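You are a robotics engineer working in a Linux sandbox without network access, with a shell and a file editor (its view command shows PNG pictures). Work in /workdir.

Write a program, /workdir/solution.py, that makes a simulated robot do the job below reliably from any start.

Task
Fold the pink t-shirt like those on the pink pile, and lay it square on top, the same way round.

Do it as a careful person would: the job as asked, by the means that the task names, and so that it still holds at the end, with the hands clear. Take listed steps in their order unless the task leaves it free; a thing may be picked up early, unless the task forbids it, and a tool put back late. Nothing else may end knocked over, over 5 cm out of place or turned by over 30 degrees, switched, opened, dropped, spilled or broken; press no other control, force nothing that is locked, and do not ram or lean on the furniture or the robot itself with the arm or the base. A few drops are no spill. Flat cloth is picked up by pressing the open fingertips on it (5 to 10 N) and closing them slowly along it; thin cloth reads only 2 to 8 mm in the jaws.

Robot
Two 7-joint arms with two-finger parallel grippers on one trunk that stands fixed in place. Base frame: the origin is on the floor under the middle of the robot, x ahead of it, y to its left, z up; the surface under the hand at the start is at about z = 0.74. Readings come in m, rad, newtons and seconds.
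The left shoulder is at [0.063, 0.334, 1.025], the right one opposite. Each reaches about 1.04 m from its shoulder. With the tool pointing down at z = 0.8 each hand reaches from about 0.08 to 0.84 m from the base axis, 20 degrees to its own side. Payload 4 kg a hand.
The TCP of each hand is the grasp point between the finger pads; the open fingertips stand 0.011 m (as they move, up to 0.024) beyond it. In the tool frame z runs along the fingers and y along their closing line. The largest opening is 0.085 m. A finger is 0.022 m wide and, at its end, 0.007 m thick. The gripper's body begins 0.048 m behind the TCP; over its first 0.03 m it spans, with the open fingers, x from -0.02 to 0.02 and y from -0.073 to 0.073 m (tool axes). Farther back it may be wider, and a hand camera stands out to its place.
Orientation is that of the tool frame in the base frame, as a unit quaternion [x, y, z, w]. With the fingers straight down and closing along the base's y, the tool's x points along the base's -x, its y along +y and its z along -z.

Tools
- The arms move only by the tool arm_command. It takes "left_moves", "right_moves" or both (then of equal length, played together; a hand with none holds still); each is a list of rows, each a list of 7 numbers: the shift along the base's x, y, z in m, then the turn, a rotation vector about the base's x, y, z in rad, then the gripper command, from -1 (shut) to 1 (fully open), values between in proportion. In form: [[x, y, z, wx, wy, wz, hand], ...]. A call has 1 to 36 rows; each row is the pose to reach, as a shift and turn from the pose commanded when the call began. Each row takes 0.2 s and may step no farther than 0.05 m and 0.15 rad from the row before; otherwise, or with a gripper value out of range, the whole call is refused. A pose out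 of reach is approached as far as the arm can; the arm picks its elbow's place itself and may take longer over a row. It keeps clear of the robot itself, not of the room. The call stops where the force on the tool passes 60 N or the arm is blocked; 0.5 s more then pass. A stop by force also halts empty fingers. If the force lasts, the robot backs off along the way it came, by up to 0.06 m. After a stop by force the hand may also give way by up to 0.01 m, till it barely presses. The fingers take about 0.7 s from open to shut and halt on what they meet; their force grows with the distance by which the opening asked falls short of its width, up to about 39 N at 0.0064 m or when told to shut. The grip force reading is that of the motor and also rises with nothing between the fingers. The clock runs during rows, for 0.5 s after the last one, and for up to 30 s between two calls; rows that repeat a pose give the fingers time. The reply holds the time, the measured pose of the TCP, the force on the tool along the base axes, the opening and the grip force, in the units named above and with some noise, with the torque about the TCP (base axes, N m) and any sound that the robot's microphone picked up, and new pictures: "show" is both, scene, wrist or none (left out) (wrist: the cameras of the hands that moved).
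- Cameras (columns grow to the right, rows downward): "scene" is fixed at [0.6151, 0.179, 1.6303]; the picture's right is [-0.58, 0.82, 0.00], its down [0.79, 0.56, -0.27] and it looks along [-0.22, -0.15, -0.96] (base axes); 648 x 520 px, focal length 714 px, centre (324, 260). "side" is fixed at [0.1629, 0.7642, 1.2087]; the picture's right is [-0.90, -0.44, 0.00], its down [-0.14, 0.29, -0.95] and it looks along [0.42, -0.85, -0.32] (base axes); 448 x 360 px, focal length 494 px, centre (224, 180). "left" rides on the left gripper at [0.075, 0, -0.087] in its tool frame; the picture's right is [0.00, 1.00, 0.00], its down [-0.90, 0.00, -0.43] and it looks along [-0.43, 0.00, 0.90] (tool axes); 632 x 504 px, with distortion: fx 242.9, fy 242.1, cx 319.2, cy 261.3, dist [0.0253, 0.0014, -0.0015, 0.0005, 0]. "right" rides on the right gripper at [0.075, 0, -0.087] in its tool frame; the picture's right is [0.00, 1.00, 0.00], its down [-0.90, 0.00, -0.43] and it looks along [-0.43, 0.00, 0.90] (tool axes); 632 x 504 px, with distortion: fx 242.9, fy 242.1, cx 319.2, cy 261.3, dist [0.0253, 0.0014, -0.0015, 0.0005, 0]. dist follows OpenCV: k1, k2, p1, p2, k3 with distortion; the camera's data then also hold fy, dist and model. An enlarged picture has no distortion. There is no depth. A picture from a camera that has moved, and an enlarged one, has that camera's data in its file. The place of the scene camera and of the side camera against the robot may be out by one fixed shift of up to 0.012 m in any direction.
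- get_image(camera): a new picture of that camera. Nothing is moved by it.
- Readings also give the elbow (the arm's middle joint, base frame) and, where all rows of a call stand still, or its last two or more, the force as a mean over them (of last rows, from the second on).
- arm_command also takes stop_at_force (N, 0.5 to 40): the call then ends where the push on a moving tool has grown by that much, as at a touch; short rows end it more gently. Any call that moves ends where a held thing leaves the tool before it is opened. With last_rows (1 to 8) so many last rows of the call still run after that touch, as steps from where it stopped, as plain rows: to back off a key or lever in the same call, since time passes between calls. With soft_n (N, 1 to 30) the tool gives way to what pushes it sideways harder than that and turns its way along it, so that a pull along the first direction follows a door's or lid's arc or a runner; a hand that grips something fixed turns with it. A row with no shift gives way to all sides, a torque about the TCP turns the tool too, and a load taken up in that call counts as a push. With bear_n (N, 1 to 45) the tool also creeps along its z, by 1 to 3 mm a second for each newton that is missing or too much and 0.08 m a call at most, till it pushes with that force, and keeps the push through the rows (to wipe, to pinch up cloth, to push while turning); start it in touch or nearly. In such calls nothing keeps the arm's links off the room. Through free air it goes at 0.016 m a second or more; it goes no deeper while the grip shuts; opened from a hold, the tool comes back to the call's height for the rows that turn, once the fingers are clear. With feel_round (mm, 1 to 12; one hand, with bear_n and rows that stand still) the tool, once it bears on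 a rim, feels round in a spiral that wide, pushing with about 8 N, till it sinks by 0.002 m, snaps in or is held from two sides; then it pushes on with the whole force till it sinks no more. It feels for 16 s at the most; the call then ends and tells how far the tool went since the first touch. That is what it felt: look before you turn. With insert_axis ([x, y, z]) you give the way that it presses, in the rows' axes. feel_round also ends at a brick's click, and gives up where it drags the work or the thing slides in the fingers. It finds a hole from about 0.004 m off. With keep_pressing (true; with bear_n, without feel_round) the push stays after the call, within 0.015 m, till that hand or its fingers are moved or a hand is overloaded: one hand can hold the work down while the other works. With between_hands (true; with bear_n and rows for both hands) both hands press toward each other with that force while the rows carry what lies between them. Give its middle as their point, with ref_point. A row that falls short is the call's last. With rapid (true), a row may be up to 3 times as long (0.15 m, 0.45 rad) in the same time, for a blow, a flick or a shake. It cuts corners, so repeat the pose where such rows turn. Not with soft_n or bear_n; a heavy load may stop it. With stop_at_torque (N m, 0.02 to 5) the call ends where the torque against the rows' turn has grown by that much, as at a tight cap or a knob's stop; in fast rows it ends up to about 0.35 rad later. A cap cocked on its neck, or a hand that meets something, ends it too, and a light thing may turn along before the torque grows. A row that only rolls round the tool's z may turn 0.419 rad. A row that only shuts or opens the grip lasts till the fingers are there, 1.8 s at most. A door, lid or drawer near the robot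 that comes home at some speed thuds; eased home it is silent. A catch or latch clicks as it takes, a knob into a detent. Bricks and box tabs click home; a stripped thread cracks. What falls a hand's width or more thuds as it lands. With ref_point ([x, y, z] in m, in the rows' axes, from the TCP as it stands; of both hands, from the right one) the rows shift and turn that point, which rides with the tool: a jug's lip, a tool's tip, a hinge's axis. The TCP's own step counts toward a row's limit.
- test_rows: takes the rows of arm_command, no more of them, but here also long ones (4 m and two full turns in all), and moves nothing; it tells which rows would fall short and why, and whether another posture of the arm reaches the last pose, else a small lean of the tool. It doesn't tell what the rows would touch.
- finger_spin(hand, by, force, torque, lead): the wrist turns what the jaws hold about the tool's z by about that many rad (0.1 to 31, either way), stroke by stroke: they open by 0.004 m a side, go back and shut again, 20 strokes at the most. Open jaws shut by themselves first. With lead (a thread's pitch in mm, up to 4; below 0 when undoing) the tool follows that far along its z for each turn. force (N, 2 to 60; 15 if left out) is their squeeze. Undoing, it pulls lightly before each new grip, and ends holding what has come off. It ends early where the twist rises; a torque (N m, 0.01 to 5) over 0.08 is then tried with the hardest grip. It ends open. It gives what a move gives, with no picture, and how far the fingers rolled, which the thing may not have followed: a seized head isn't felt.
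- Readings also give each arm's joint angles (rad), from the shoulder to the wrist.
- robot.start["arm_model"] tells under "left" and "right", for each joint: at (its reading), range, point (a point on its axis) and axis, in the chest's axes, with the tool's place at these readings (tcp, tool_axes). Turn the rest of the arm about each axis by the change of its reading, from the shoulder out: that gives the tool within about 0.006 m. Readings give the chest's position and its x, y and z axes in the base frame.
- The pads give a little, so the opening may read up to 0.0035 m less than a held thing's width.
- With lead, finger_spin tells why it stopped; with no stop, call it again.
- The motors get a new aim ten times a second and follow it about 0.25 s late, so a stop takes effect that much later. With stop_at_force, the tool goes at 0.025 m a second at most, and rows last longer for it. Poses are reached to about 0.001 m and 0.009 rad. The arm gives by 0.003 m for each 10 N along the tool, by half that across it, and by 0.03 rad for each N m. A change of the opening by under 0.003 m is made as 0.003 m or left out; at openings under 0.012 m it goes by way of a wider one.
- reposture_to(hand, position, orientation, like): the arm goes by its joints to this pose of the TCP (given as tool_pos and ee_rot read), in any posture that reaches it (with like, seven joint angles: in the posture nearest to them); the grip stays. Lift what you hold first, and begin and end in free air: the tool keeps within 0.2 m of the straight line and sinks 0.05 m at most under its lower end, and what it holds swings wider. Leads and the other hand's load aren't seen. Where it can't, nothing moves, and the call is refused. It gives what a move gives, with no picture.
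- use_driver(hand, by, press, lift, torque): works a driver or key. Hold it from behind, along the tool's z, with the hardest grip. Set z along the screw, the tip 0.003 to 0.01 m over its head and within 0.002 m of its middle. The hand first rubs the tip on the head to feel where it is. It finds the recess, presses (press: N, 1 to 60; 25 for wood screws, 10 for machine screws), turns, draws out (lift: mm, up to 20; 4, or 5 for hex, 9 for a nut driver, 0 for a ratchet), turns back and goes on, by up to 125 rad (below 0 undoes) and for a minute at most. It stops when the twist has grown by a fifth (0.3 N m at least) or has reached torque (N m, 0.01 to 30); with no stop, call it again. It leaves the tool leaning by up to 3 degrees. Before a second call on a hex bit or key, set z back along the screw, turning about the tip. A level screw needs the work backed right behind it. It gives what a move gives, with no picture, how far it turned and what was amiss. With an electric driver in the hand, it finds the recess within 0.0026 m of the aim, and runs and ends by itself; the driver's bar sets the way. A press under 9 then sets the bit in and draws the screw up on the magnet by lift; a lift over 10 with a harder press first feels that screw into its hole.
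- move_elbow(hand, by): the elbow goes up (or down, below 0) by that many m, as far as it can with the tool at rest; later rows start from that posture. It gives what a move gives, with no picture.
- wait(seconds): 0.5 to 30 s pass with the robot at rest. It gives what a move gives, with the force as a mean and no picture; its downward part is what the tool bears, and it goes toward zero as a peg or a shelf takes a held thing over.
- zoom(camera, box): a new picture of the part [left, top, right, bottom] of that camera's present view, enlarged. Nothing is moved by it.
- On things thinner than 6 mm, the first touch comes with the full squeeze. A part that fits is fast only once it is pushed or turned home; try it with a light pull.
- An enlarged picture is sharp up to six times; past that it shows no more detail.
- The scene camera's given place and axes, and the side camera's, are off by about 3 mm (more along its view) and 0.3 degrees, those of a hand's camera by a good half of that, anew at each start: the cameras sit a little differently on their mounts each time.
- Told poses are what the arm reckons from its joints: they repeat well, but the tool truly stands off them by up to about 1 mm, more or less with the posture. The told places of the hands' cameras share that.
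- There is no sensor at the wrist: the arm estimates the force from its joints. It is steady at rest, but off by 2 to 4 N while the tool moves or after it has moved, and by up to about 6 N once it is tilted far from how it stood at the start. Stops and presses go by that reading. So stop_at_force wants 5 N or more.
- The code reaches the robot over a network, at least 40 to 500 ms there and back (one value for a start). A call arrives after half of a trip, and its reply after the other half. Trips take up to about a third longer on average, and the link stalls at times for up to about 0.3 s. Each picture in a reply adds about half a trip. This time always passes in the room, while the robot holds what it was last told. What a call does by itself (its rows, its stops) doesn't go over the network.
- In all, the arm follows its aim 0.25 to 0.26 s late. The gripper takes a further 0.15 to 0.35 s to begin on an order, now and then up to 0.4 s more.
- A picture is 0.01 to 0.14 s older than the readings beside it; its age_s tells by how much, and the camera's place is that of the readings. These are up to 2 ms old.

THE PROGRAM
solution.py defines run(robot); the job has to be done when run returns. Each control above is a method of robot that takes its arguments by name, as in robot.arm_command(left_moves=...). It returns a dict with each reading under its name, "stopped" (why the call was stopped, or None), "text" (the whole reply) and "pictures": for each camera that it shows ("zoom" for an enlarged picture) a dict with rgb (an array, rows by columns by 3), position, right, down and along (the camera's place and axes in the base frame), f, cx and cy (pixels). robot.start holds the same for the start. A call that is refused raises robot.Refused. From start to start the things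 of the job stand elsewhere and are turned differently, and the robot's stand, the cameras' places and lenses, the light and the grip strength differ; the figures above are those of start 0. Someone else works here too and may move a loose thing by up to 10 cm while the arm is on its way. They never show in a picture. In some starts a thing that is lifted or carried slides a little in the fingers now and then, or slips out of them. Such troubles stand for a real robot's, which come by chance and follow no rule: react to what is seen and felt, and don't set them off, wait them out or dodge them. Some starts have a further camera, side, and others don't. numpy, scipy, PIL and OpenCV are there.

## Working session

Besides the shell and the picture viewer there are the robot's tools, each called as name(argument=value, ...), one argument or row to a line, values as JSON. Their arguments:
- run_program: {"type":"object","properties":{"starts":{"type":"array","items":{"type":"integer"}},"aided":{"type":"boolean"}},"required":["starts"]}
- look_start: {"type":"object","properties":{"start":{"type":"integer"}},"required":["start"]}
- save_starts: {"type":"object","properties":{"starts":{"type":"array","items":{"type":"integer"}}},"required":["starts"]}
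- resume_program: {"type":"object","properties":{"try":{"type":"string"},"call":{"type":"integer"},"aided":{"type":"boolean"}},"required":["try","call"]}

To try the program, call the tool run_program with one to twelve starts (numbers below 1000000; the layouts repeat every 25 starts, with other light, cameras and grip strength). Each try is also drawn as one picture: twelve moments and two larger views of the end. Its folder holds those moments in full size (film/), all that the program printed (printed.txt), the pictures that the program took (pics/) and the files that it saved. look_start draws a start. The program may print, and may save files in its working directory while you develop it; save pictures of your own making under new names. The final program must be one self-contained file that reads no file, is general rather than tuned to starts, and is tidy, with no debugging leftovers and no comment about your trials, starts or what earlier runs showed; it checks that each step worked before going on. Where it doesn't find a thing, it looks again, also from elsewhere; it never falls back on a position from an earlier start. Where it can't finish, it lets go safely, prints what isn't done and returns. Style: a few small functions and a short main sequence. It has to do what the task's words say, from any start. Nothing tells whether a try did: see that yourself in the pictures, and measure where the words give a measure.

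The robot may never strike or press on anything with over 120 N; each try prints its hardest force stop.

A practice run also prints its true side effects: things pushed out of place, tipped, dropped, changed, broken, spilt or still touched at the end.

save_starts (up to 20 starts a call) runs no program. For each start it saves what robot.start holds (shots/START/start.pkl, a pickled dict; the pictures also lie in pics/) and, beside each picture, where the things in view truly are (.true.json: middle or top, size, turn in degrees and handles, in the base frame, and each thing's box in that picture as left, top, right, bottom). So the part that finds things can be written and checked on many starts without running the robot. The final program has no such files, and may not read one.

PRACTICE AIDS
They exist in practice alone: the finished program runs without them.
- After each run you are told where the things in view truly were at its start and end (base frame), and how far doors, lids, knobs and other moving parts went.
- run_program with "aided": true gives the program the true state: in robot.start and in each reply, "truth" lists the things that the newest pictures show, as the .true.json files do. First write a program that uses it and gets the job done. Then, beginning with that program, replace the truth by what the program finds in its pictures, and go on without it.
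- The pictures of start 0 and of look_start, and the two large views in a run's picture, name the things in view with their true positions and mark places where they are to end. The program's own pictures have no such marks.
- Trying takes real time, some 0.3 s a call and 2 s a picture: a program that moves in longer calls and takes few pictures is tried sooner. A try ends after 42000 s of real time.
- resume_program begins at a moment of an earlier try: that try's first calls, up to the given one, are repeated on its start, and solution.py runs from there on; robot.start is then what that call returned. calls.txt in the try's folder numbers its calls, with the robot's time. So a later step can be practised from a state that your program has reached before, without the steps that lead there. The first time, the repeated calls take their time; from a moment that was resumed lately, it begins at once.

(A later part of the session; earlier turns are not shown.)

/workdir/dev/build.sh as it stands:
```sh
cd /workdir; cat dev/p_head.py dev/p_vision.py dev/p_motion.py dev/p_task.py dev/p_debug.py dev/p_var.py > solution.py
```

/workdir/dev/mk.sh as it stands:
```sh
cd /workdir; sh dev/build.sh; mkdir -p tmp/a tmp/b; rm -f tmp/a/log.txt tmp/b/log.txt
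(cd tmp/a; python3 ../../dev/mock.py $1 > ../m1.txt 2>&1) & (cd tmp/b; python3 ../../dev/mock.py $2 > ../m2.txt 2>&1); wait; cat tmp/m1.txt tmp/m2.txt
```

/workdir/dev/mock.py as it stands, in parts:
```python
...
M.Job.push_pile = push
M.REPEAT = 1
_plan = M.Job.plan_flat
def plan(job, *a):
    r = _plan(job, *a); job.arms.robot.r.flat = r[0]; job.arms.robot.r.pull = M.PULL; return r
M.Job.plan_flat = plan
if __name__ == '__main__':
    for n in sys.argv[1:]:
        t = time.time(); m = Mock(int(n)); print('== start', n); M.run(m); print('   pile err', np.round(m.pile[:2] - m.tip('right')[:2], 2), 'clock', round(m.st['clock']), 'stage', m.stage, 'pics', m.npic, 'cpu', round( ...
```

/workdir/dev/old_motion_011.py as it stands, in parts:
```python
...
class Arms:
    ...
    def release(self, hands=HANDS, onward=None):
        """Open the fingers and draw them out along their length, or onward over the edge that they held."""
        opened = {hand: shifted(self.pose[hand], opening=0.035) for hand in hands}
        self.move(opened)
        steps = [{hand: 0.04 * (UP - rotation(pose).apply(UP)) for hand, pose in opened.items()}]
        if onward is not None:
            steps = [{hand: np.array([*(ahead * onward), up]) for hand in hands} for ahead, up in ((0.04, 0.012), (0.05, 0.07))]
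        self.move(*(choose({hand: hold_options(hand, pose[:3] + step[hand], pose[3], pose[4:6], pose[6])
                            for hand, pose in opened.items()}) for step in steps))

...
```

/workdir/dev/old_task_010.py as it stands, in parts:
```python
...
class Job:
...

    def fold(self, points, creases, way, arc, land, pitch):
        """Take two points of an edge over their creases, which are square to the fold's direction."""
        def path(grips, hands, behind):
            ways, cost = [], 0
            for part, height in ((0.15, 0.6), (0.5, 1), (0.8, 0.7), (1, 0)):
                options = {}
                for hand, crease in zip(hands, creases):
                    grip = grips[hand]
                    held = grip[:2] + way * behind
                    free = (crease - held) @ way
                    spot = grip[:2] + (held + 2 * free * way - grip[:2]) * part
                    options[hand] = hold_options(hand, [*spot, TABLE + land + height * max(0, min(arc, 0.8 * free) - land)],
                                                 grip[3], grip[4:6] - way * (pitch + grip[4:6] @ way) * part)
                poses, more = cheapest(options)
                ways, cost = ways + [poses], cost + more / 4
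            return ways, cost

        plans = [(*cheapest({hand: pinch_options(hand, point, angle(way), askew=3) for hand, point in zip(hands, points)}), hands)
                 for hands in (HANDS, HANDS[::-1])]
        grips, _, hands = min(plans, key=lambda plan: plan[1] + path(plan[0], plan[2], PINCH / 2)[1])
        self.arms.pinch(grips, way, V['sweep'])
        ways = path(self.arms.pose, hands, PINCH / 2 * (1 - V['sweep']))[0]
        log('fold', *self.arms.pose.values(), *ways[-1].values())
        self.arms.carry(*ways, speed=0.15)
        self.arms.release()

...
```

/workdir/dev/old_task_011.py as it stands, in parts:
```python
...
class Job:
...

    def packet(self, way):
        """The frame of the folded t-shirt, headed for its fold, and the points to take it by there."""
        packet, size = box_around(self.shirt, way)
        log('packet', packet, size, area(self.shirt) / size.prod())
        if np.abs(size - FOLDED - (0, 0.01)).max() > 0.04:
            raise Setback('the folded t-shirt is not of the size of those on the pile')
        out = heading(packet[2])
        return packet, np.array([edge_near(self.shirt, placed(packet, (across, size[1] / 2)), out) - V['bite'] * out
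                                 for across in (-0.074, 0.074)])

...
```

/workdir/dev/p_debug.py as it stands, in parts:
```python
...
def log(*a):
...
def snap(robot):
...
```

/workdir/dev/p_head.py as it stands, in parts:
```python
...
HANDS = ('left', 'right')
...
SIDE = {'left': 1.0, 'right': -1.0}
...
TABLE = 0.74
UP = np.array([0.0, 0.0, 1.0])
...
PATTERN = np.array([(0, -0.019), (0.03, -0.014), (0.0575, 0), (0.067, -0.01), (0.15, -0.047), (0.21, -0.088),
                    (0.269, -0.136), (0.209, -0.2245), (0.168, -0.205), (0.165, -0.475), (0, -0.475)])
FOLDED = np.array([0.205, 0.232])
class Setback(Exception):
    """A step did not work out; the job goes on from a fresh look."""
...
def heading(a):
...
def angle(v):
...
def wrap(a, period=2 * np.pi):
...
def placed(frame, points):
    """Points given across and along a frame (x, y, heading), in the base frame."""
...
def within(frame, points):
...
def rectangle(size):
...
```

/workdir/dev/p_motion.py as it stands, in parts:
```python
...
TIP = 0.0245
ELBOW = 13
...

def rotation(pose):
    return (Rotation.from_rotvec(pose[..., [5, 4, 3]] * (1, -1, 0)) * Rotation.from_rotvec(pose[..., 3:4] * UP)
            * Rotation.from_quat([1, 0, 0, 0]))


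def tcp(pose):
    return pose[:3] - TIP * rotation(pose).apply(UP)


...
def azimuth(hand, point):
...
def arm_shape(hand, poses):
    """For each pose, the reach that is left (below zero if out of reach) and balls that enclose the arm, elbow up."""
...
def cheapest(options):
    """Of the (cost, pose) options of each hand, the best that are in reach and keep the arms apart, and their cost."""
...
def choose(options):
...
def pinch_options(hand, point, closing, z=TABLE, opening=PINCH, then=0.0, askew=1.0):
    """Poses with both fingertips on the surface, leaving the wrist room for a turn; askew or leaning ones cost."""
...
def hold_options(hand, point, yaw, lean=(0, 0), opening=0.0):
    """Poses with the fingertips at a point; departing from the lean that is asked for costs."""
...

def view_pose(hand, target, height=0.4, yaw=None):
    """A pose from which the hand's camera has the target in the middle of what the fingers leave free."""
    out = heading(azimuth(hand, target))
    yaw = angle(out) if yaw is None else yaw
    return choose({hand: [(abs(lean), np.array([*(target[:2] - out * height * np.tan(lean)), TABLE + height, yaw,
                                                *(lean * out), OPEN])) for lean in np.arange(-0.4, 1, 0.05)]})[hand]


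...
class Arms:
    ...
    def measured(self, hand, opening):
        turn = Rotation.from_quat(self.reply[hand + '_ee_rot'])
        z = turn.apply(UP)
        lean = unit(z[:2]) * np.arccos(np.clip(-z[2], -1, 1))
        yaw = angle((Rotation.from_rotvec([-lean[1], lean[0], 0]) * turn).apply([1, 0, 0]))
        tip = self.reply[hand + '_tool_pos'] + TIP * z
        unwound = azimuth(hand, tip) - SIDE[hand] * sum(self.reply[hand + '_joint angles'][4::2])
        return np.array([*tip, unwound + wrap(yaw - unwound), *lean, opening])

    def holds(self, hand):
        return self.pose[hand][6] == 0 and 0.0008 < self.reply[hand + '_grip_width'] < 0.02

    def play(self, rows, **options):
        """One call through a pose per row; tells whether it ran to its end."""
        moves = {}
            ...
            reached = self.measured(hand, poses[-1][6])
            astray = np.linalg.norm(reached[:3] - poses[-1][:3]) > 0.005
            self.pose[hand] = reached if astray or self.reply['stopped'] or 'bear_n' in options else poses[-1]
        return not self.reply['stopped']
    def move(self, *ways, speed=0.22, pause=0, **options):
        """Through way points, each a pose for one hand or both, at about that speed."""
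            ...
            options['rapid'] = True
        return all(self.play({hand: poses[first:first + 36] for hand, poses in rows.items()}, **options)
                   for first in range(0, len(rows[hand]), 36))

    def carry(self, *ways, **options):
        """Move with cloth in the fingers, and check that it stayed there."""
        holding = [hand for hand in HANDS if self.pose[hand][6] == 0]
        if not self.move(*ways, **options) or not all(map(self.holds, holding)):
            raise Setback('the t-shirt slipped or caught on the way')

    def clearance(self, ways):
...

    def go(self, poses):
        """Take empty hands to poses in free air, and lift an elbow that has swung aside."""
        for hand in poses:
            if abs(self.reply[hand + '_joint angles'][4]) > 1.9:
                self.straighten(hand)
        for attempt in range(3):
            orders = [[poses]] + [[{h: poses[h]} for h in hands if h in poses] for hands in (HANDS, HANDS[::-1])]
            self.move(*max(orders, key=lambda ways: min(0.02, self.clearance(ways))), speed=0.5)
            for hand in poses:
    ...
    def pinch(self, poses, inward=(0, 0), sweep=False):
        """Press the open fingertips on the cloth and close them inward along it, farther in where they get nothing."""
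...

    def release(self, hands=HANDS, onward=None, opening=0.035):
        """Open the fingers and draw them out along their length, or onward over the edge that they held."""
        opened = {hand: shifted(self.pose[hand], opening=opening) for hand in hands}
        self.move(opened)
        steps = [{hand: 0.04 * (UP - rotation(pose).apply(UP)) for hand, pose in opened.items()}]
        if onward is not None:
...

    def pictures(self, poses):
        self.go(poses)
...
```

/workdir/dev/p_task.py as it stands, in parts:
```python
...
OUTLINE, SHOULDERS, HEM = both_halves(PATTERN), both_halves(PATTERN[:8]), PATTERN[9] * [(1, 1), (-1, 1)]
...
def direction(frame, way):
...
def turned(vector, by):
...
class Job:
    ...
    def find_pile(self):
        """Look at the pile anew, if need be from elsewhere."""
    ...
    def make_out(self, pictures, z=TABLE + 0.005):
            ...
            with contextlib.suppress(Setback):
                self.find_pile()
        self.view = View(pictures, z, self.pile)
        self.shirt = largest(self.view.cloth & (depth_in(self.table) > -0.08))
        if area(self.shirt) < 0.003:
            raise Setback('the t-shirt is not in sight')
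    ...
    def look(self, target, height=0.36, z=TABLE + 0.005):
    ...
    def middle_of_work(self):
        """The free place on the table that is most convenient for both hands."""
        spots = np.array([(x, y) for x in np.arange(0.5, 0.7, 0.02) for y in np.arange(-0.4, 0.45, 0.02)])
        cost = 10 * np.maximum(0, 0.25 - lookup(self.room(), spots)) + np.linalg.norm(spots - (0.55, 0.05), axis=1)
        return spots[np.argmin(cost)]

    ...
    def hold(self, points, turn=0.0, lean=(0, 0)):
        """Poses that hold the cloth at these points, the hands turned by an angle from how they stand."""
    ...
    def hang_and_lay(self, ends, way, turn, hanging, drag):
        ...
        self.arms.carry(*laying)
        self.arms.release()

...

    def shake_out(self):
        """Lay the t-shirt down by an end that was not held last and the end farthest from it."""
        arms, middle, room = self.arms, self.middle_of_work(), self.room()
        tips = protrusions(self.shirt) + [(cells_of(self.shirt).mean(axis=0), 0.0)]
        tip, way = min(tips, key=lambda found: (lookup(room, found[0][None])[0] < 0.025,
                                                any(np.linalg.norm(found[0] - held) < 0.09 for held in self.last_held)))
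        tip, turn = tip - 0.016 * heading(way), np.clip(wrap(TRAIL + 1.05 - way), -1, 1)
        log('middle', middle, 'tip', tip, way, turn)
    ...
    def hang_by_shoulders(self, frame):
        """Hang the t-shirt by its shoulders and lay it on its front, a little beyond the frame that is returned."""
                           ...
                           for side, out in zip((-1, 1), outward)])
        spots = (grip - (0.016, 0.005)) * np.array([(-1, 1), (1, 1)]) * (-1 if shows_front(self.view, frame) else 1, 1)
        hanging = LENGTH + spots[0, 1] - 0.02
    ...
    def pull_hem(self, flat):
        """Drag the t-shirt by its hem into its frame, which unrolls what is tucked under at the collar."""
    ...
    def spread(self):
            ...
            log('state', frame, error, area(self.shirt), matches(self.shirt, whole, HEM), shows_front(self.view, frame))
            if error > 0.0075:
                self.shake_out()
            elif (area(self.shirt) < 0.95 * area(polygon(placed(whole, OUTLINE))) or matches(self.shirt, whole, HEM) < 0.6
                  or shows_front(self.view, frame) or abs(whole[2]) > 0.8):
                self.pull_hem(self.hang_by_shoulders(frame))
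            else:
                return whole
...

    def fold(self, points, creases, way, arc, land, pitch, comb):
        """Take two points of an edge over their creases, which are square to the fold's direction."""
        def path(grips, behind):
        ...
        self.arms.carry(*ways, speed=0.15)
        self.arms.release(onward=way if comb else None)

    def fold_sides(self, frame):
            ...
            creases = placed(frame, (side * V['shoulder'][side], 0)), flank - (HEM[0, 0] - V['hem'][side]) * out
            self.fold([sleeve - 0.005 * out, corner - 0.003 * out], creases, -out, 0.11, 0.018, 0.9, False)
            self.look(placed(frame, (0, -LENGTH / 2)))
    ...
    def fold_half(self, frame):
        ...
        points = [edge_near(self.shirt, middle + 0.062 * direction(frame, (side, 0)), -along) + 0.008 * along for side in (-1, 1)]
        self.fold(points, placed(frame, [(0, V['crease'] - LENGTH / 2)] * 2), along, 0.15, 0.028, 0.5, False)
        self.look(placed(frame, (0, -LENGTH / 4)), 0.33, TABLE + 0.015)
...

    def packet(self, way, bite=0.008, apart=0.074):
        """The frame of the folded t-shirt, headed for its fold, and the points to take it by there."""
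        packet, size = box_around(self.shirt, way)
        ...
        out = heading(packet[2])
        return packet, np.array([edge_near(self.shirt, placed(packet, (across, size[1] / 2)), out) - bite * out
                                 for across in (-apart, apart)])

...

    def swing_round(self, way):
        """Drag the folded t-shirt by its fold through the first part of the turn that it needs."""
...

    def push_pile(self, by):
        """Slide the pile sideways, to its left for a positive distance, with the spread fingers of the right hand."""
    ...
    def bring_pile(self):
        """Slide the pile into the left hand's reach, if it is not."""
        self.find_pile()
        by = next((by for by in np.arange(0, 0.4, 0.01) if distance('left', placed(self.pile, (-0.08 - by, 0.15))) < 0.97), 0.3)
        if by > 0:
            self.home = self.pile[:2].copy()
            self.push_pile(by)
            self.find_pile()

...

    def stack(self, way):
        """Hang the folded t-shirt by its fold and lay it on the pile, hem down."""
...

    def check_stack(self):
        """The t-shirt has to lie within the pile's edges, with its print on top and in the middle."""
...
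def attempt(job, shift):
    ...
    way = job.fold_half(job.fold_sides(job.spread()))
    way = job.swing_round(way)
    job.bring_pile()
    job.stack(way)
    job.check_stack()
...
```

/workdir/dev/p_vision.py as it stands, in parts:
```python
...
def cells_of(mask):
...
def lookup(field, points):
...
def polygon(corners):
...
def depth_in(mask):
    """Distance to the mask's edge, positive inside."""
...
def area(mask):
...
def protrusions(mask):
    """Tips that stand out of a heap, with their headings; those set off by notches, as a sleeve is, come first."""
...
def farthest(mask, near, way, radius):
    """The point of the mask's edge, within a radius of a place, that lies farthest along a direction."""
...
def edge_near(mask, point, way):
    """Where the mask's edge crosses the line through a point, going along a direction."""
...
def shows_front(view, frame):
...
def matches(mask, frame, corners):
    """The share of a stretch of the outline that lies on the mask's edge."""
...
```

View /workdir/tmp/a.png

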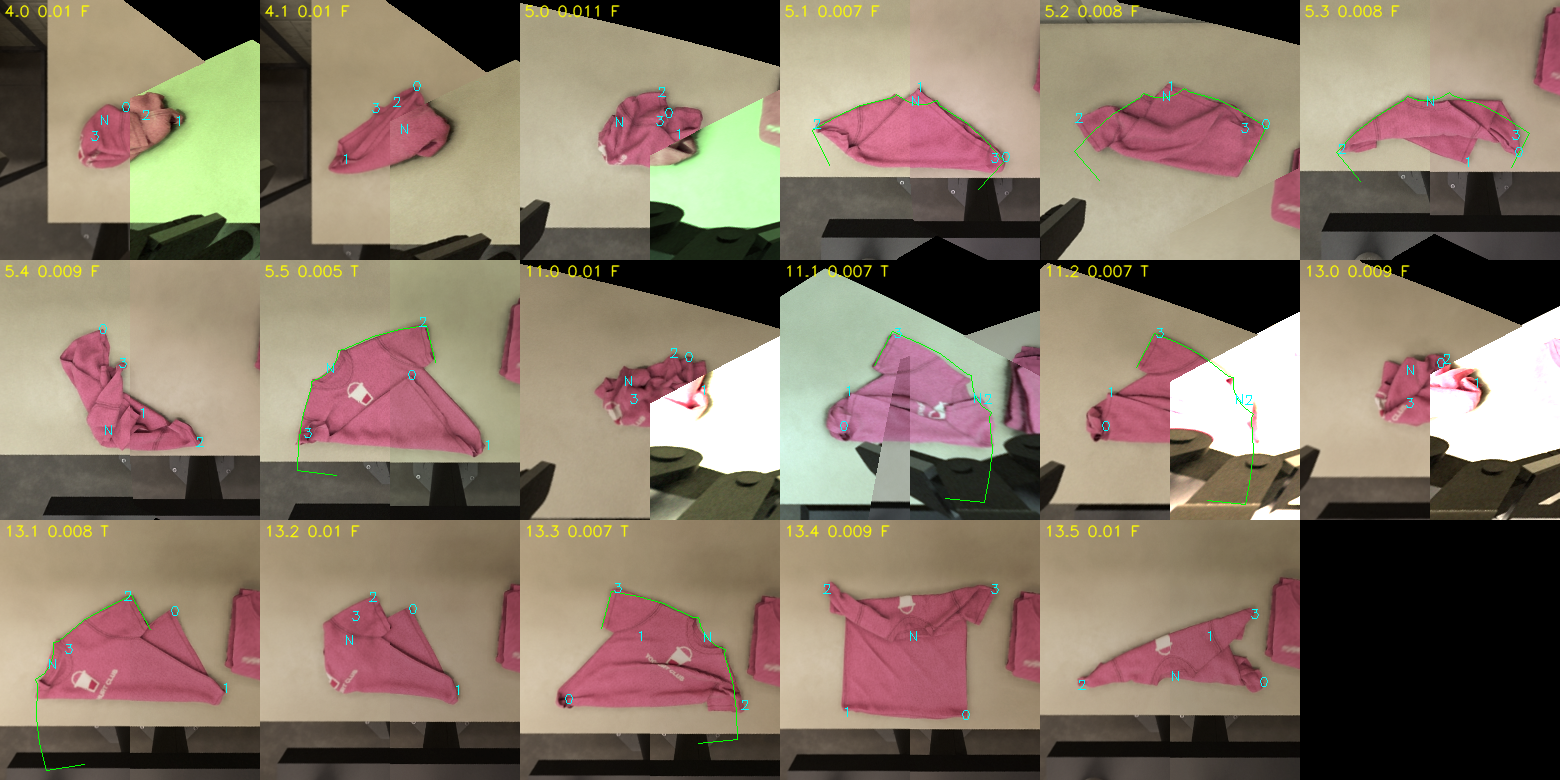

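```bash
cd /workdir
cat > dev/sub.py <<'E'
def sub(path, pairs):
    s=open(path).read()
    for a,b in pairs:
        assert s.count(a)==1,(s.count(a),a)
        s=s.replace(a,b)
    open(path,'w').write(s)
def between(path,a,b,new):
    s=open(path).read(); i=s.index(a); j=s.index(b,i); open(path,'w').write(s[:i]+new+s[j:])
E
cp dev/p_task.py dev/old_task_014.py; cp dev/p_motion.py dev/old_motion_014.py; python3 - <<'E'
import sys; sys.path.insert(0,'dev')
from sub import *
M,T='dev/p_motion.py','dev/p_task.py'
between(M,'def rotation(pose)','def tcp(','''def leaning(by):
    """The rotation that swings fingers from straight down toward a level direction, by its length."""
    return Rotation.from_rotvec(np.asarray(by) @ [[0, -1, 0], [1, 0, 0]])


def rotation(pose):
    return leaning(pose[..., 4:6]) * Rotation.from_rotvec(pose[..., 3:4] * UP) * Rotation.from_quat([1, 0, 0, 0])


def poses_of(tip, turns, near_yaw, opening):
    """The poses that have these rotations, with their headings as near as can be to a given one."""
    z = np.atleast_2d(turns.apply(UP))
    lean = (heading(angle(z.T)) * np.arccos(np.clip(-z[:, 2], -1, 1))).T
    yaw = near_yaw + wrap(angle((leaning(-lean) * turns).apply([1, 0, 0]).T) - near_yaw)
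    return np.c_[np.tile(tip, (len(z), 1)), yaw, lean, np.full(len(z), opening)]


''')
between(M,"        z = turn.apply(UP)\n        lean = unit","    def holds",'''        tip = self.reply[hand + '_tool_pos'] + TIP * turn.apply(UP)
        wrist_roll = sum(self.reply[hand + '_joint angles'][4::2])
        return poses_of(tip, turn, azimuth(hand, tip) - SIDE[hand] * wrist_roll, opening)[0]

''')
sub(M,[('def view_pose(','''def untwisted(grips, points, turn, along, pitch):
    """Poses that carry two grips on an edge to these points, and their cost.

    For reach, both hands rather pitch farther about the edge than twist the cloth in its plane.
    """
    twists, plans = np.arange(-1.2, 1.21, 0.1), []
    sideways = leaning(twists[:, None] * (along[1], -along[0])) * Rotation.from_rotvec(turn * UP)
    for more in np.arange(-0.4, 1.25 - pitch, 0.1):
        options = {}
        for hand, grip in grips.items():
            poses = poses_of(points[hand], leaning((pitch + more) * along) * sideways * rotation(grip), grip[3] + turn, 0)
            overwound = np.maximum(0, np.abs(poses[:, 3] - azimuth(hand, points[hand])) - 2.5)
            options[hand] = list(zip(2 * np.abs(twists) + 3 * overwound, poses))
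        poses, cost = cheapest(options)
        plans.append((poses, cost + V['pitch_cost'] * abs(more)))
    return min(plans, key=lambda plan: plan[1])


def view_pose('''),
('''            for hand in poses:
                off = arm_shape(hand, self.pose[hand])[1][0, ELBOW, :3] - self.reply[hand + '_elbow']
                if np.linalg.norm(off) > 0.13 and off[2] > 0.02:
                    self.reply = self.robot.move_elbow(hand=hand, by=off[2] + 0.02)
            astray = [hand for hand, pose in poses.items() if np.linalg.norm((self.pose[hand] - pose)[:3]) > 0.02]
''','''            self.lift_elbows(poses)
            astray = self.short_of(poses, 0.02)
'''),
('''    def go(self, poses):
        """Take empty hands to poses in free air, and lift an elbow that has swung aside."""
''','''    def lift_elbows(self, hands):
        """Bring back elbows that have swung far aside."""
        for hand in hands:
            off = arm_shape(hand, self.pose[hand])[1][0, ELBOW, :3] - self.reply[hand + '_elbow']
            if np.linalg.norm(off) > 0.13 and off[2] > 0.02:
                self.reply = self.robot.move_elbow(hand=hand, by=off[2] + 0.02)

    def short_of(self, poses, by):
        return [hand for hand, pose in poses.items() if np.linalg.norm((self.pose[hand] - pose)[:3]) > by]

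    def go(self, poses):
        """Take empty hands to poses in free air, one after the other if they would meet."""
'''),
("def release(self, hands=HANDS, onward=None, opening=0.035):\n        \"\"\"Open the fingers and draw them out along their length, or onward over the edge that they held.\"\"\"","def release(self, hands=HANDS):\n        \"\"\"Open the fingers and draw them out along their length.\"\"\""),
("opening=opening) for hand in hands}","opening=0.035) for hand in hands}"),
])
between(M,"        steps = [{hand: 0.04 *","    def pictures",'''        self.move(choose({hand: hold_options(hand, pose[:3] + 0.04 * (UP - rotation(pose).apply(UP)), pose[3], pose[4:6], pose[6])
                          for hand, pose in opened.items()}))

''')
sub(T,[
("land, pitch, comb):","land, pitch):"),("self.arms.release(onward=way if comb else None)","self.arms.release()"),("0.9, False)","0.9)"),("0.5, False)","0.5)"),
("def packet(self, way, bite=0.008, apart=0.074):\n        \"\"\"The frame of the folded t-shirt, headed for its fold, and the points to take it by there.\"\"\"","def packet(self, way):\n        \"\"\"The frame of the folded t-shirt, headed for its fold, and the spots in it to take it by there.\"\"\""),
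('''        return packet, np.array([edge_near(self.shirt, placed(packet, (across, size[1] / 2)), out) - bite * out
                                 for across in (-apart, apart)])''','''        return packet, within(packet, [edge_near(self.shirt, placed(packet, (across, size[1] / 2)), out) - 0.008 * out
                                       for across in (-V['apart'], V['apart'])])'''),
('''    way = job.swing_round(way)
    job.bring_pile()
    job.stack(way)''','''    packet = job.packet(way)
    job.bring_pile()
    packet = job.swing_round(*packet)
    job.find_pile()
    job.stack(*packet)'''),
("        self.find_pile()\n        by = next","        by = next"),
("            self.home = self.pile[:2].copy()\n            self.push_pile(by)\n            self.find_pile()","            self.find_pile()\n            self.home = self.pile[:2].copy()\n            self.push_pile(by)\n            self.find_pile()"),
# trail stays over the table
('''        cost = 10 * np.maximum(0, 0.25 - lookup(self.room(), spots)) + np.linalg.norm(spots - (0.55, 0.05), axis=1)
        return spots[np.argmin(cost)]''','''        cramped = np.maximum(0, 0.25 - lookup(self.room(), spots)) + np.maximum(0, -lookup(depth_in(self.table), spots + (0, 0.4)))
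        return spots[np.argmin(10 * cramped + np.linalg.norm(spots - (0.55, 0.05), axis=1))]'''),
('''    def shake_out(self):
        """Lay the t-shirt down by an end that was not held last and the end farthest from it."""
        arms, middle, room = self.arms, self.middle_of_work(), self.room()
        tips = protrusions(self.shirt) + [(cells_of(self.shirt).mean(axis=0), 0.0)]
        tip, way = min(tips, key=lambda found: (lookup(room, found[0][None])[0] < 0.025,
                                                any(np.linalg.norm(found[0] - held) < 0.09 for held in self.last_held)))
''','''    def fresh_end(self):
        """An end of the heap that was not held last, and its heading."""
        room = self.room()
        return min(protrusions(self.shirt) + [(cells_of(self.shirt).mean(axis=0), 0.0)], key=lambda found: (
            lookup(room, found[0][None])[0] < 0.025, any(np.linalg.norm(found[0] - held) < 0.09 for held in self.last_held)))

    def left_sleeve(self, frame):
        """The end of the left sleeve of a t-shirt that lies on its back; held by that, it comes to lie on its front."""
        out = direction(frame, (1, -0.3))
        return farthest(self.shirt, placed(frame, PATTERN[6]), out, 0.25), angle(out)

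    def shake_out(self, tip, way):
        """Lay the t-shirt down by one of its ends and the end farthest from that."""
        arms, middle = self.arms, self.middle_of_work()
'''),
("np.array([(-1, 1), (1, 1)]) * (-1 if shows_front(self.view, frame) else 1, 1)","np.array([(-1, 1), (1, 1)])"),
('''            if error > 0.0075:
                self.shake_out()
            elif (area(self.shirt) < 0.95 * area(polygon(placed(whole, OUTLINE))) or matches(self.shirt, whole, HEM) < 0.6
                  or shows_front(self.view, frame) or abs(whole[2]) > 0.8):
                self.pull_hem(self.hang_by_shoulders(frame))
''','''            cover = area(self.shirt) / area(polygon(placed(whole, OUTLINE)))
            if error > 0.0075 or cover < 0.54:
                self.shake_out(*self.fresh_end())
            elif shows_front(self.view, frame):
                self.shake_out(*self.left_sleeve(frame))
            elif cover < 0.95 or matches(self.shirt, whole, HEM) < 0.6 or abs(whole[2]) > 0.8:
                self.pull_hem(self.hang_by_shoulders(frame))
'''),
])
between(T,"    def swing_round","    def push_pile",'''    def plan_stack(self, packet, spots):
        """The grips on the fold by which to hang the folded t-shirt, the turn it then needs, and their cost."""
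        turn = wrap(self.pile[2] - packet[2])
        grips, cost = cheapest({h: pinch_options(h, p, packet[2], then=turn + azimuth(h, p) - azimuth(h, self.pile), askew=3)
                                for h, p in zip(HANDS, placed(packet, spots))})
        return grips, turn, cost

    def way_to_pile(self, grips, packet, turn, stages):
        """Poses, and their cost, that hang the folded t-shirt up (stage 0), carry it behind the pile (1) and lay it (2)."""
        spots = {hand: within(packet, grip[:2]) * (1, 0) for hand, grip in grips.items()}
        level, hanging = self.pile[3] + 0.03, FOLDED[1] - 0.01
        over = np.mean([grip[:2] for grip in grips.values()], axis=0) - 0.08 * heading(packet[2])
        end, begin = (placed(self.pile, (0, V['end'] - FOLDED[1] / 2 + along)) for along in (0, hanging + 0.025))
        for stage, pitch in stages:
            frame = np.array([*(np.interp(stage, (-1, 0, 1, 2), track) for track in np.c_[over + 0.08 * heading(packet[2]), over, begin, end]),
                              packet[2] + turn * np.clip(stage, 0, 1)])
            z = np.interp(stage, (-1, 0, 0.25, 1, 1.25, 1.6, 1.9, 2),
                          (TABLE + 0.08, *(level + hanging * np.array([0.91, 1, 1, 0.74, 0.35, 0.06, 0]))))
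            points = {hand: np.array([*placed(frame, spot), z]) for hand, spot in spots.items()}
            yield untwisted(grips, points, frame[2] - packet[2], heading(frame[2]), pitch)

    def swing_round(self, packet, spots):
        """Drag the folded t-shirt by its fold through the first part of the turn that it needs."""
        room, plans, hands = self.room(), [], HANDS[::-1]

        def frame_at(turn, nearer, part=1.0):
            pivot = placed(packet, (-0.1 * np.sign(turn), 0))
            middle = pivot + turned(packet[:2] - pivot, turn * part) + nearer * min(1, 2 * part) * heading(packet[2])
            return np.array([*middle, packet[2] + turn * part])

        for turn in (-1.9, -1.6, -1.3, 1.3, 1.6, 1.9):
            grips, first = cheapest({h: pinch_options(h, p, packet[2], then=turn, askew=3) for h, p in zip(hands, placed(packet, spots))})
            for nearer in (0, 0.06, 0.12):
                end = frame_at(turn, nearer)
                cost = first + nearer + 30 * max(0, 0.03 - lookup(room, placed(end, rectangle(FOLDED))).min())
                cost += cheapest({h: hold_options(h, [*p, TABLE + 0.02], grips[h][3] + turn) for h, p in zip(hands, placed(end, spots))})[1]
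                later, rest, more = self.plan_stack(end, spots)
                cost += more + sum(way[1] for way in self.way_to_pile(later, end, rest, ((0, 0), (1, 0), (2, 0.3))))
                plans.append((cost, turn, nearer, grips))
        _, turn, nearer, grips = min(plans, key=lambda plan: plan[0])
        log('swing', turn, nearer, np.round([plan[0] for plan in plans], 1))
        self.arms.pinch(grips, -heading(packet[2]), sweep=True)
        held = {hand: within(packet, self.arms.pose[hand][:2]) for hand in HANDS}
        self.arms.carry(*(self.hold({h: np.array([*placed(frame_at(turn, nearer, part), held[h]), TABLE + z]) for h in HANDS}, turn * part)
                          for part, z in ((0.08, 0.025), (0.25, 0.03), (0.5, 0.03), (0.75, 0.03), (0.92, 0.025), (1, 0.015))), speed=0.15)
        self.arms.release()
        self.look(frame_at(turn, nearer)[:2], 0.33, TABLE + 0.015)
        return self.packet(packet[2] + turn)

''')
between(T,"    def stack(self","    def check_stack",'''    def stack(self, packet, spots):
        """Hang the folded t-shirt by its fold and lay it on the pile, hem down."""
        arms = self.arms
        grips, turn, _ = self.plan_stack(packet, spots)
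        arms.pinch(grips, -heading(packet[2]), sweep=True)
        grips = dict(arms.pose)
        log('stack', turn)
        log('grip', *[arms.reply[h + '_grip_width'] for h in HANDS], *[arms.pose[h][3:6] for h in HANDS])

        def carry(*stages, **options):
            ways, costs = zip(*self.way_to_pile(grips, packet, turn, stages))
            log('costs', np.round(costs, 2), 'last', *[ways[-1][h][3:6] for h in HANDS])
            arms.carry(*ways, **options)
            return not arms.short_of(ways[-1], 0.01)

        self.on_pile = True
        carry((-1, 0), *((stage, V['hang'] * stage) for stage in (0, 0.25, 0.5, 0.75, 1)), speed=0.2, pause=2)
        arms.lift_elbows(HANDS)
        snap(arms.robot)
        if not carry(*((stage, V['lay']) for stage in (1.25, 1.6, 1.9, 2)), speed=0.15):
            arms.lift_elbows(HANDS)
            carry((2, 0), speed=0.15)
        arms.release()

''')
s=open('dev/p_var.py').read(); s=s[:s.index('REPEAT')]+'''REPEAT = 1
def variant(k, n):
    L = [0, 2, 9, 24, 5, 7, 10, 13, 1, 22, 4, 21]
    i = (L.index(k) if k in L else 1) + 12 * n
    return dict(shoulder={1: 0.090, -1: 0.086}, hem={1: 0.083, -1: 0.077}, crease=0.014, apart=0.07, end=0.024,
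                pitch_cost=0.4, hang=[0.0, 0.5][i % 2], lay=[0.3, 0.6][(i + i // 2) % 2])
'''
open('dev/p_var.py','w').write(s)
E
cat > dev/mk2.sh <<'E'
cd /workdir; sh dev/mk.sh "$1" "$2" | grep -vE "q7|stage [0-6]|lies folded|pile err"; cat tmp/a/log.txt tmp/b/log.txt | grep -E "^(variant|swing|grip|costs|setback|middle)" | sed -E 's/^variant ([0-9]+).*/== \1/' | cut -c1-200
E
time sh dev/mk2.sh "0 2 9 10" "5 1 21 4"
```

```text
== start 0
   !! stage 7 t 137.6 slack -0.013 gap 0.043 [ 0.7  -0.23  1.03] [ 0.69 -0.36  1.03]
== start 2
   !! stage 7 t 128.0 slack -0.017 gap 0.0 [0.5  0.24 0.83] [0.64 0.28 0.83]
   !! stage 7 t 130.2 slack 0.006 gap 0.0 [0.5  0.24 0.75] [0.64 0.28 0.75]
   !! stage 7 t 131.6 slack 0.009 gap 0.0 [0.51 0.22 0.75] [0.64 0.26 0.75]
== start 9
   !! stage 7 t 137.2 slack -0.02 gap 0.036 [ 0.64 -0.18  1.03] [ 0.62 -0.32  1.03]
== start 10
   !! stage 7 t 138.8 slack -0.035 gap 0.034 [ 0.58 -0.1   1.03] [ 0.6  -0.22  1.03]
   !! stage 8 t 154.4 slack -0.006 gap 0.09 [0.45 0.07 1.1 ] [ 0.47 -0.29  1.1 ]
== start 5
== start 1
   !! stage 7 t 131.4 slack -0.031 gap 0.035 [0.41 0.16 0.83] [0.54 0.2  0.82]
   !! stage 8 t 152.6 slack -0.012 gap 0.235 [0.42 0.62 1.08] [ 0.45 -0.41  1.07]
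== start 21
   pushed 0.17
   !! stage 7 t 143.4 slack -0.02 gap 0.047 [0.46 0.12 0.83] [0.59 0.11 0.82]
   !! stage 8 t 166.4 slack -0.031 gap 0.186 [0.42 0.62 1.08] [ 0.37 -0.63  1.07]
   !! stage 8 t 169.2 slack -0.013 gap 0.488 [0.42 0.62 1.08] [ 0.35 -0.48  0.87]
   pushed -0.17030307332604325
== start 4
   pushed 0.27
   !! stage 7 t 142.6 slack -0.008 gap 0.035 [0.53 0.06 0.83] [0.67 0.05 0.82]
   pushed -0.2701202743350859
== 0
middle [0.58, 0.1] tip [0.517, 0.205] 2.703 0.047
swing 1.6 0.12 [6.8, 6.3, 6.7, 5.5, 6.5, 9.1, 4.7, 5.3, 6.3, 3.6, 3.5, 3.0, 2.9, 2.5, 2.4, 5.2, 3.9, 3.7]
grip 0.004 0.004 [0.029, 0.0, -0.0] [0.029, 0.6, 0.017]
costs [0.0, 0.0, 0.2, 0.4, 0.2, 0.36] last [1.484, 0.897, -0.078] [1.781, 0.833, 0.609]
costs [0.12, 0.0, 0.0, 0.0] last [1.484, 0.299, -0.026] [1.577, 0.314, 0.583]
== 2
middle [0.6, 0.04] tip [0.504, 0.073] 2.428 0.322
swing -1.3 0.06 [5.6, 5.2, 6.1, 4.7, 5.7, 6.7, 4.9, 4.2, 5.8, 7.0, 6.5, 5.6, 7.3, 6.0, 5.9, 8.2, 7.7, 6.4]
grip 0.004 0.004 [0.271, 0.771, 0.214] [0.271, 0.482, 0.134]
costs [0.49, 0.53, 0.41, 0.4, 0.4, 0.4] last [-1.419, 0.657, -0.634] [-1.281, 0.564, -0.118]
costs [0.4, 0.4, 0.4, 0.4] last [-1.464, 0.732, -0.619] [-1.297, 0.657, -0.089]
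== 9
middle [0.6, 0.06] tip [0.451, 0.155] 1.845 0.905
swing 1.6 0.12 [6.7, 5.4, 6.0, 5.6, 5.2, 8.5, 4.6, 4.0, 4.1, 4.9, 4.5, 4.0, 5.3, 4.5, 3.7, 8.3, 7.2, 7.2]
grip 0.004 0.004 [-0.27, 0.096, -0.027] [0.03, 0.6, 0.018]
costs [0.04, 0.04, 0.32, 0.88, 0.2, 0.48] last [1.493, 1.191, 0.314] [2.145, 0.892, 0.9]
costs [0.16, 0.0, 0.0, 0.09] last [1.452, 0.506, 0.181] [1.885, 0.334, 0.683]
== 10
middle [0.62, 0.18] tip [0.412, 0.219] 2.15 0.6
swing 1.9 0.12 [8.1, 7.6, 8.6, 6.4, 7.4, 8.9, 7.0, 11.6, 14.8, 4.7, 3.9, 3.7, 2.8, 2.8, 2.9, 3.1, 2.6, 2.5]
grip 0.004 0.004 [-2.811, -0.378, -0.13] [0.33, 0.662, 0.227]
costs [0.0, 0.04, 0.32, 0.48, 0.0, 0.0] last [-1.326, 0.097, -0.388] [1.816, -0.17, 0.679]
costs [0.0, 0.0, 0.0, 0.0] last [-1.451, 0.652, -0.274] [2.041, 0.301, 0.835]
== 5
middle [0.6, 0.14] tip [0.546, 0.068] 2.242 0.508
swing 1.6 0.12 [10.8, 6.8, 7.8, 6.2, 6.4, 7.5, 6.1, 5.8, 7.6, 3.7, 3.6, 3.0, 2.9, 2.5, 2.4, 5.1, 3.4, 2.6]
grip 0.004 0.004 [0.031, 0.0, 0.0] [0.031, 0.6, 0.019]
costs [0.0, 0.0, 0.12, 0.2, 0.28, 0.4] last [1.362, 0.978, -0.207] [1.697, 0.986, 0.506]
costs [0.2, 0.04, 0.0, 0.0] last [1.362, 0.294, -0.062] [1.456, 0.383, 0.541]
== 1
middle [0.56, 0.04] tip [0.398, 0.073] 2.179 0.571
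swing -1.3 0.12 [5.1, 4.9, 5.5, 4.6, 4.4, 3.8, 2.6, 2.2, 2.1, 7.3, 6.3, 5.1, 8.3, 7.1, 7.8, 10.1, 11.0, 7.6]
grip 0.004 0.004 [0.271, 0.578, 0.161] [0.271, 0.096, 0.027]
costs [0.0, 0.24, 0.0, 0.0, 0.0, 0.0] last [-1.204, 0.215, -0.56] [-1.204, 0.036, -0.093]
costs [0.0, 0.0, 0.0, 0.04] last [-1.266, 0.38, -0.5] [-1.214, 0.222, -0.022]
== 21
middle [0.54, -0.2] tip [0.359, -0.391] 2.286 0.464
swing -1.6 0 [3.5, 4.2, 5.3, 3.1, 3.9, 5.1, 4.5, 5.4, 6.0, 14.4, 25.0, 11.8, 24.7, 18.8, 15.0, 20.9, 16.6, 12.8]
grip 0.004 0.004 [-0.029, 0.6, -0.018] [-0.029, 0.0, -0.0]
costs [0.0, 0.04, 0.0, 0.0, 0.08, 0.68] last [-1.975, 1.026, -0.824] [-1.412, 1.185, 0.19]
costs [0.6, 0.4, 0.52, 0.56] last [-1.37, 0.05, -0.803] [-1.412, -0.099, -0.016]
== 4
middle [0.6, -0.26] tip [0.451, -0.429] 2.366 0.384
swing -1.6 0.06 [3.3, 2.5, 2.4, 2.5, 2.4, 2.6, 3.8, 4.2, 4.4, 12.2, 12.7, 13.1, 18.3, 12.1, 13.7, 24.2, 16.6, 14.8]
grip 0.004 0.004 [-0.031, 0.6, -0.019] [-0.031, 0.1, -0.003]
costs [0.0, 0.24, 0.0, 0.04, 0.24, 0.48] last [-1.813, 1.136, -0.561] [-1.465, 1.199, 0.081]
costs [0.12, 0.0, 0.0, 0.0] last [-1.587, 0.625, -0.533] [-1.427, 0.607, -0.001]
real	1m33.993s
user	2m56.268s
sys	0m8.670s
```

```bash
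cd /workdir && python3 - <<'E'
import sys; sys.path.insert(0,'dev')
from sub import *
M,T='dev/p_motion.py','dev/p_task.py'
sub(M,[
("""            astray = np.linalg.norm(reached[:3] - poses[-1][:3]) > 0.005
""","""            astray = np.linalg.norm((reached - poses[-1])[:6] * (1, 1, 1, 0.08, 0.08, 0.08)) > 0.006
"""),
("""        return all(self.play({hand: poses[first:first + 36] for hand, poses in rows.items()}, **options)
                   for first in range(0, len(rows[hand]), 36))
""","""        for first in range(0, len(rows[hand]), 36):
            part = {hand: poses[first:first + 36] for hand, poses in rows.items()}
            if not self.play(part, **options):
                return False
            if any(self.pose[hand] is not poses[-1] for hand, poses in part.items()):
                break
        return True
"""),
('''        """Move with cloth in the fingers, and check that it stayed there."""
''','''        """Move with cloth in the fingers, past a way point that falls short, and check that the cloth stays."""
'''),
("""        if not self.move(*ways, **options) or not all(map(self.holds, holding)):
            raise Setback('the t-shirt slipped or caught on the way')
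""","""        while ways:
            if not self.move(*ways, **options) or not all(map(self.holds, holding)):
                raise Setback('the t-shirt slipped or caught on the way')
            ways = ways[1 + np.argmin([sum(np.linalg.norm((self.pose[h] - way[h])[:3]) for h in way) for way in ways]):]
"""),
("np.arange(-0.4, 1.25 - pitch, 0.1)","np.arange(-pitch, 1.25 - pitch, 0.1)"),
])
E
grep -n "bear_n" dev/p_*.py; sh dev/mk2.sh "10 9" "24 22"
```

```text
dev/p_motion.py:172:            self.pose[hand] = reached if astray or self.reply['stopped'] or 'bear_n' in options else poses[-1]
dev/p_motion.py:266:            self.play(rows, bear_n=7)
== start 10
   !! stage 7 t 138.8 slack -0.041 gap 0.034 [ 0.58 -0.1   1.03] [ 0.6  -0.22  1.03]
   !! stage 8 t 154.4 slack -0.006 gap 0.09 [0.45 0.07 1.1 ] [ 0.47 -0.29  1.1 ]
== start 9
   !! stage 7 t 137.2 slack -0.02 gap 0.036 [ 0.64 -0.18  1.03] [ 0.62 -0.32  1.03]
== start 24
== start 22
   !! stage 7 t 127.8 slack -0.023 gap 0.038 [0.51 0.22 0.83] [0.65 0.26 0.82]
== 10
middle [0.62, 0.18] tip [0.412, 0.219] 2.15 0.6
swing 1.9 0.12 [8.1, 8.3, 8.7, 6.4, 7.4, 9.3, 7.0, 11.6, 14.9, 5.3, 5.0, 5.4, 2.8, 2.8, 2.9, 3.1, 2.6, 2.5]
grip 0.004 0.004 [-2.811, -0.378, -0.13] [0.33, 0.662, 0.227]
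costs [0.0, 0.04, 0.32, 0.8, 0.0, 0.0] last [-1.326, 0.097, -0.388] [1.816, -0.17, 0.679]
costs [0.0, 0.0, 0.0, 0.0] last [-1.451, 0.652, -0.274] [2.041, 0.301, 0.835]
== 9
middle [0.6, 0.06] tip [0.451, 0.155] 1.845 0.905
swing 1.6 0.12 [6.8, 5.9, 6.0, 5.8, 5.7, 8.5, 4.6, 4.0, 4.1, 4.9, 4.5, 4.0, 5.3, 4.5, 3.7, 8.3, 7.2, 7.2]
grip 0.004 0.004 [-0.27, 0.096, -0.027] [0.03, 0.6, 0.018]
costs [0.04, 0.04, 0.32, 0.88, 0.2, 0.48] last [1.493, 1.191, 0.314] [2.145, 0.892, 0.9]
costs [0.16, 0.0, 0.0, 0.09] last [1.452, 0.506, 0.181] [1.885, 0.334, 0.683]
== 24
middle [0.64, 0.04] tip [0.571, 0.123] 1.98 0.77
swing 1.6 0.12 [8.3, 5.9, 6.0, 5.3, 5.9, 7.4, 4.8, 4.1, 4.9, 4.7, 4.4, 4.0, 5.8, 4.4, 3.6, 7.4, 6.5, 5.6]
grip 0.004 0.004 [-0.121, 0.199, -0.024] [0.029, 0.7, 0.02]
costs [0.0, 0.04, 0.19, 0.3, 0.13, 0.64] last [1.422, 1.13, -0.003] [2.011, 0.884, 0.836]
costs [0.48, 0.2, 0.08, 0.08] last [1.472, 0.523, 0.207] [1.757, 0.413, 0.726]
== 22
middle [0.54, 0.04] tip [0.437, -0.014] 2.511 0.239
swing -1.3 0 [5.0, 5.4, 7.6, 5.0, 6.9, 9.1, 3.1, 4.0, 4.1, 8.6, 7.3, 6.5, 8.4, 8.0, 6.5, 9.7, 8.9, 6.2]
grip 0.004 0.004 [0.266, 0.868, 0.237] [0.566, 0.338, 0.215]
costs [0.04, 0.08, 0.01, 0.02, 0.01, 0.0] last [-1.258, 0.792, -0.6] [-0.813, 0.717, -0.03]
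costs [0.0, 0.0, 0.0, 0.0] last [-1.309, 0.857, -0.575] [-0.834, 0.802, 0.012]
```

```bash
cd /workdir && sh dev/build.sh
```

```text
(no output)
```

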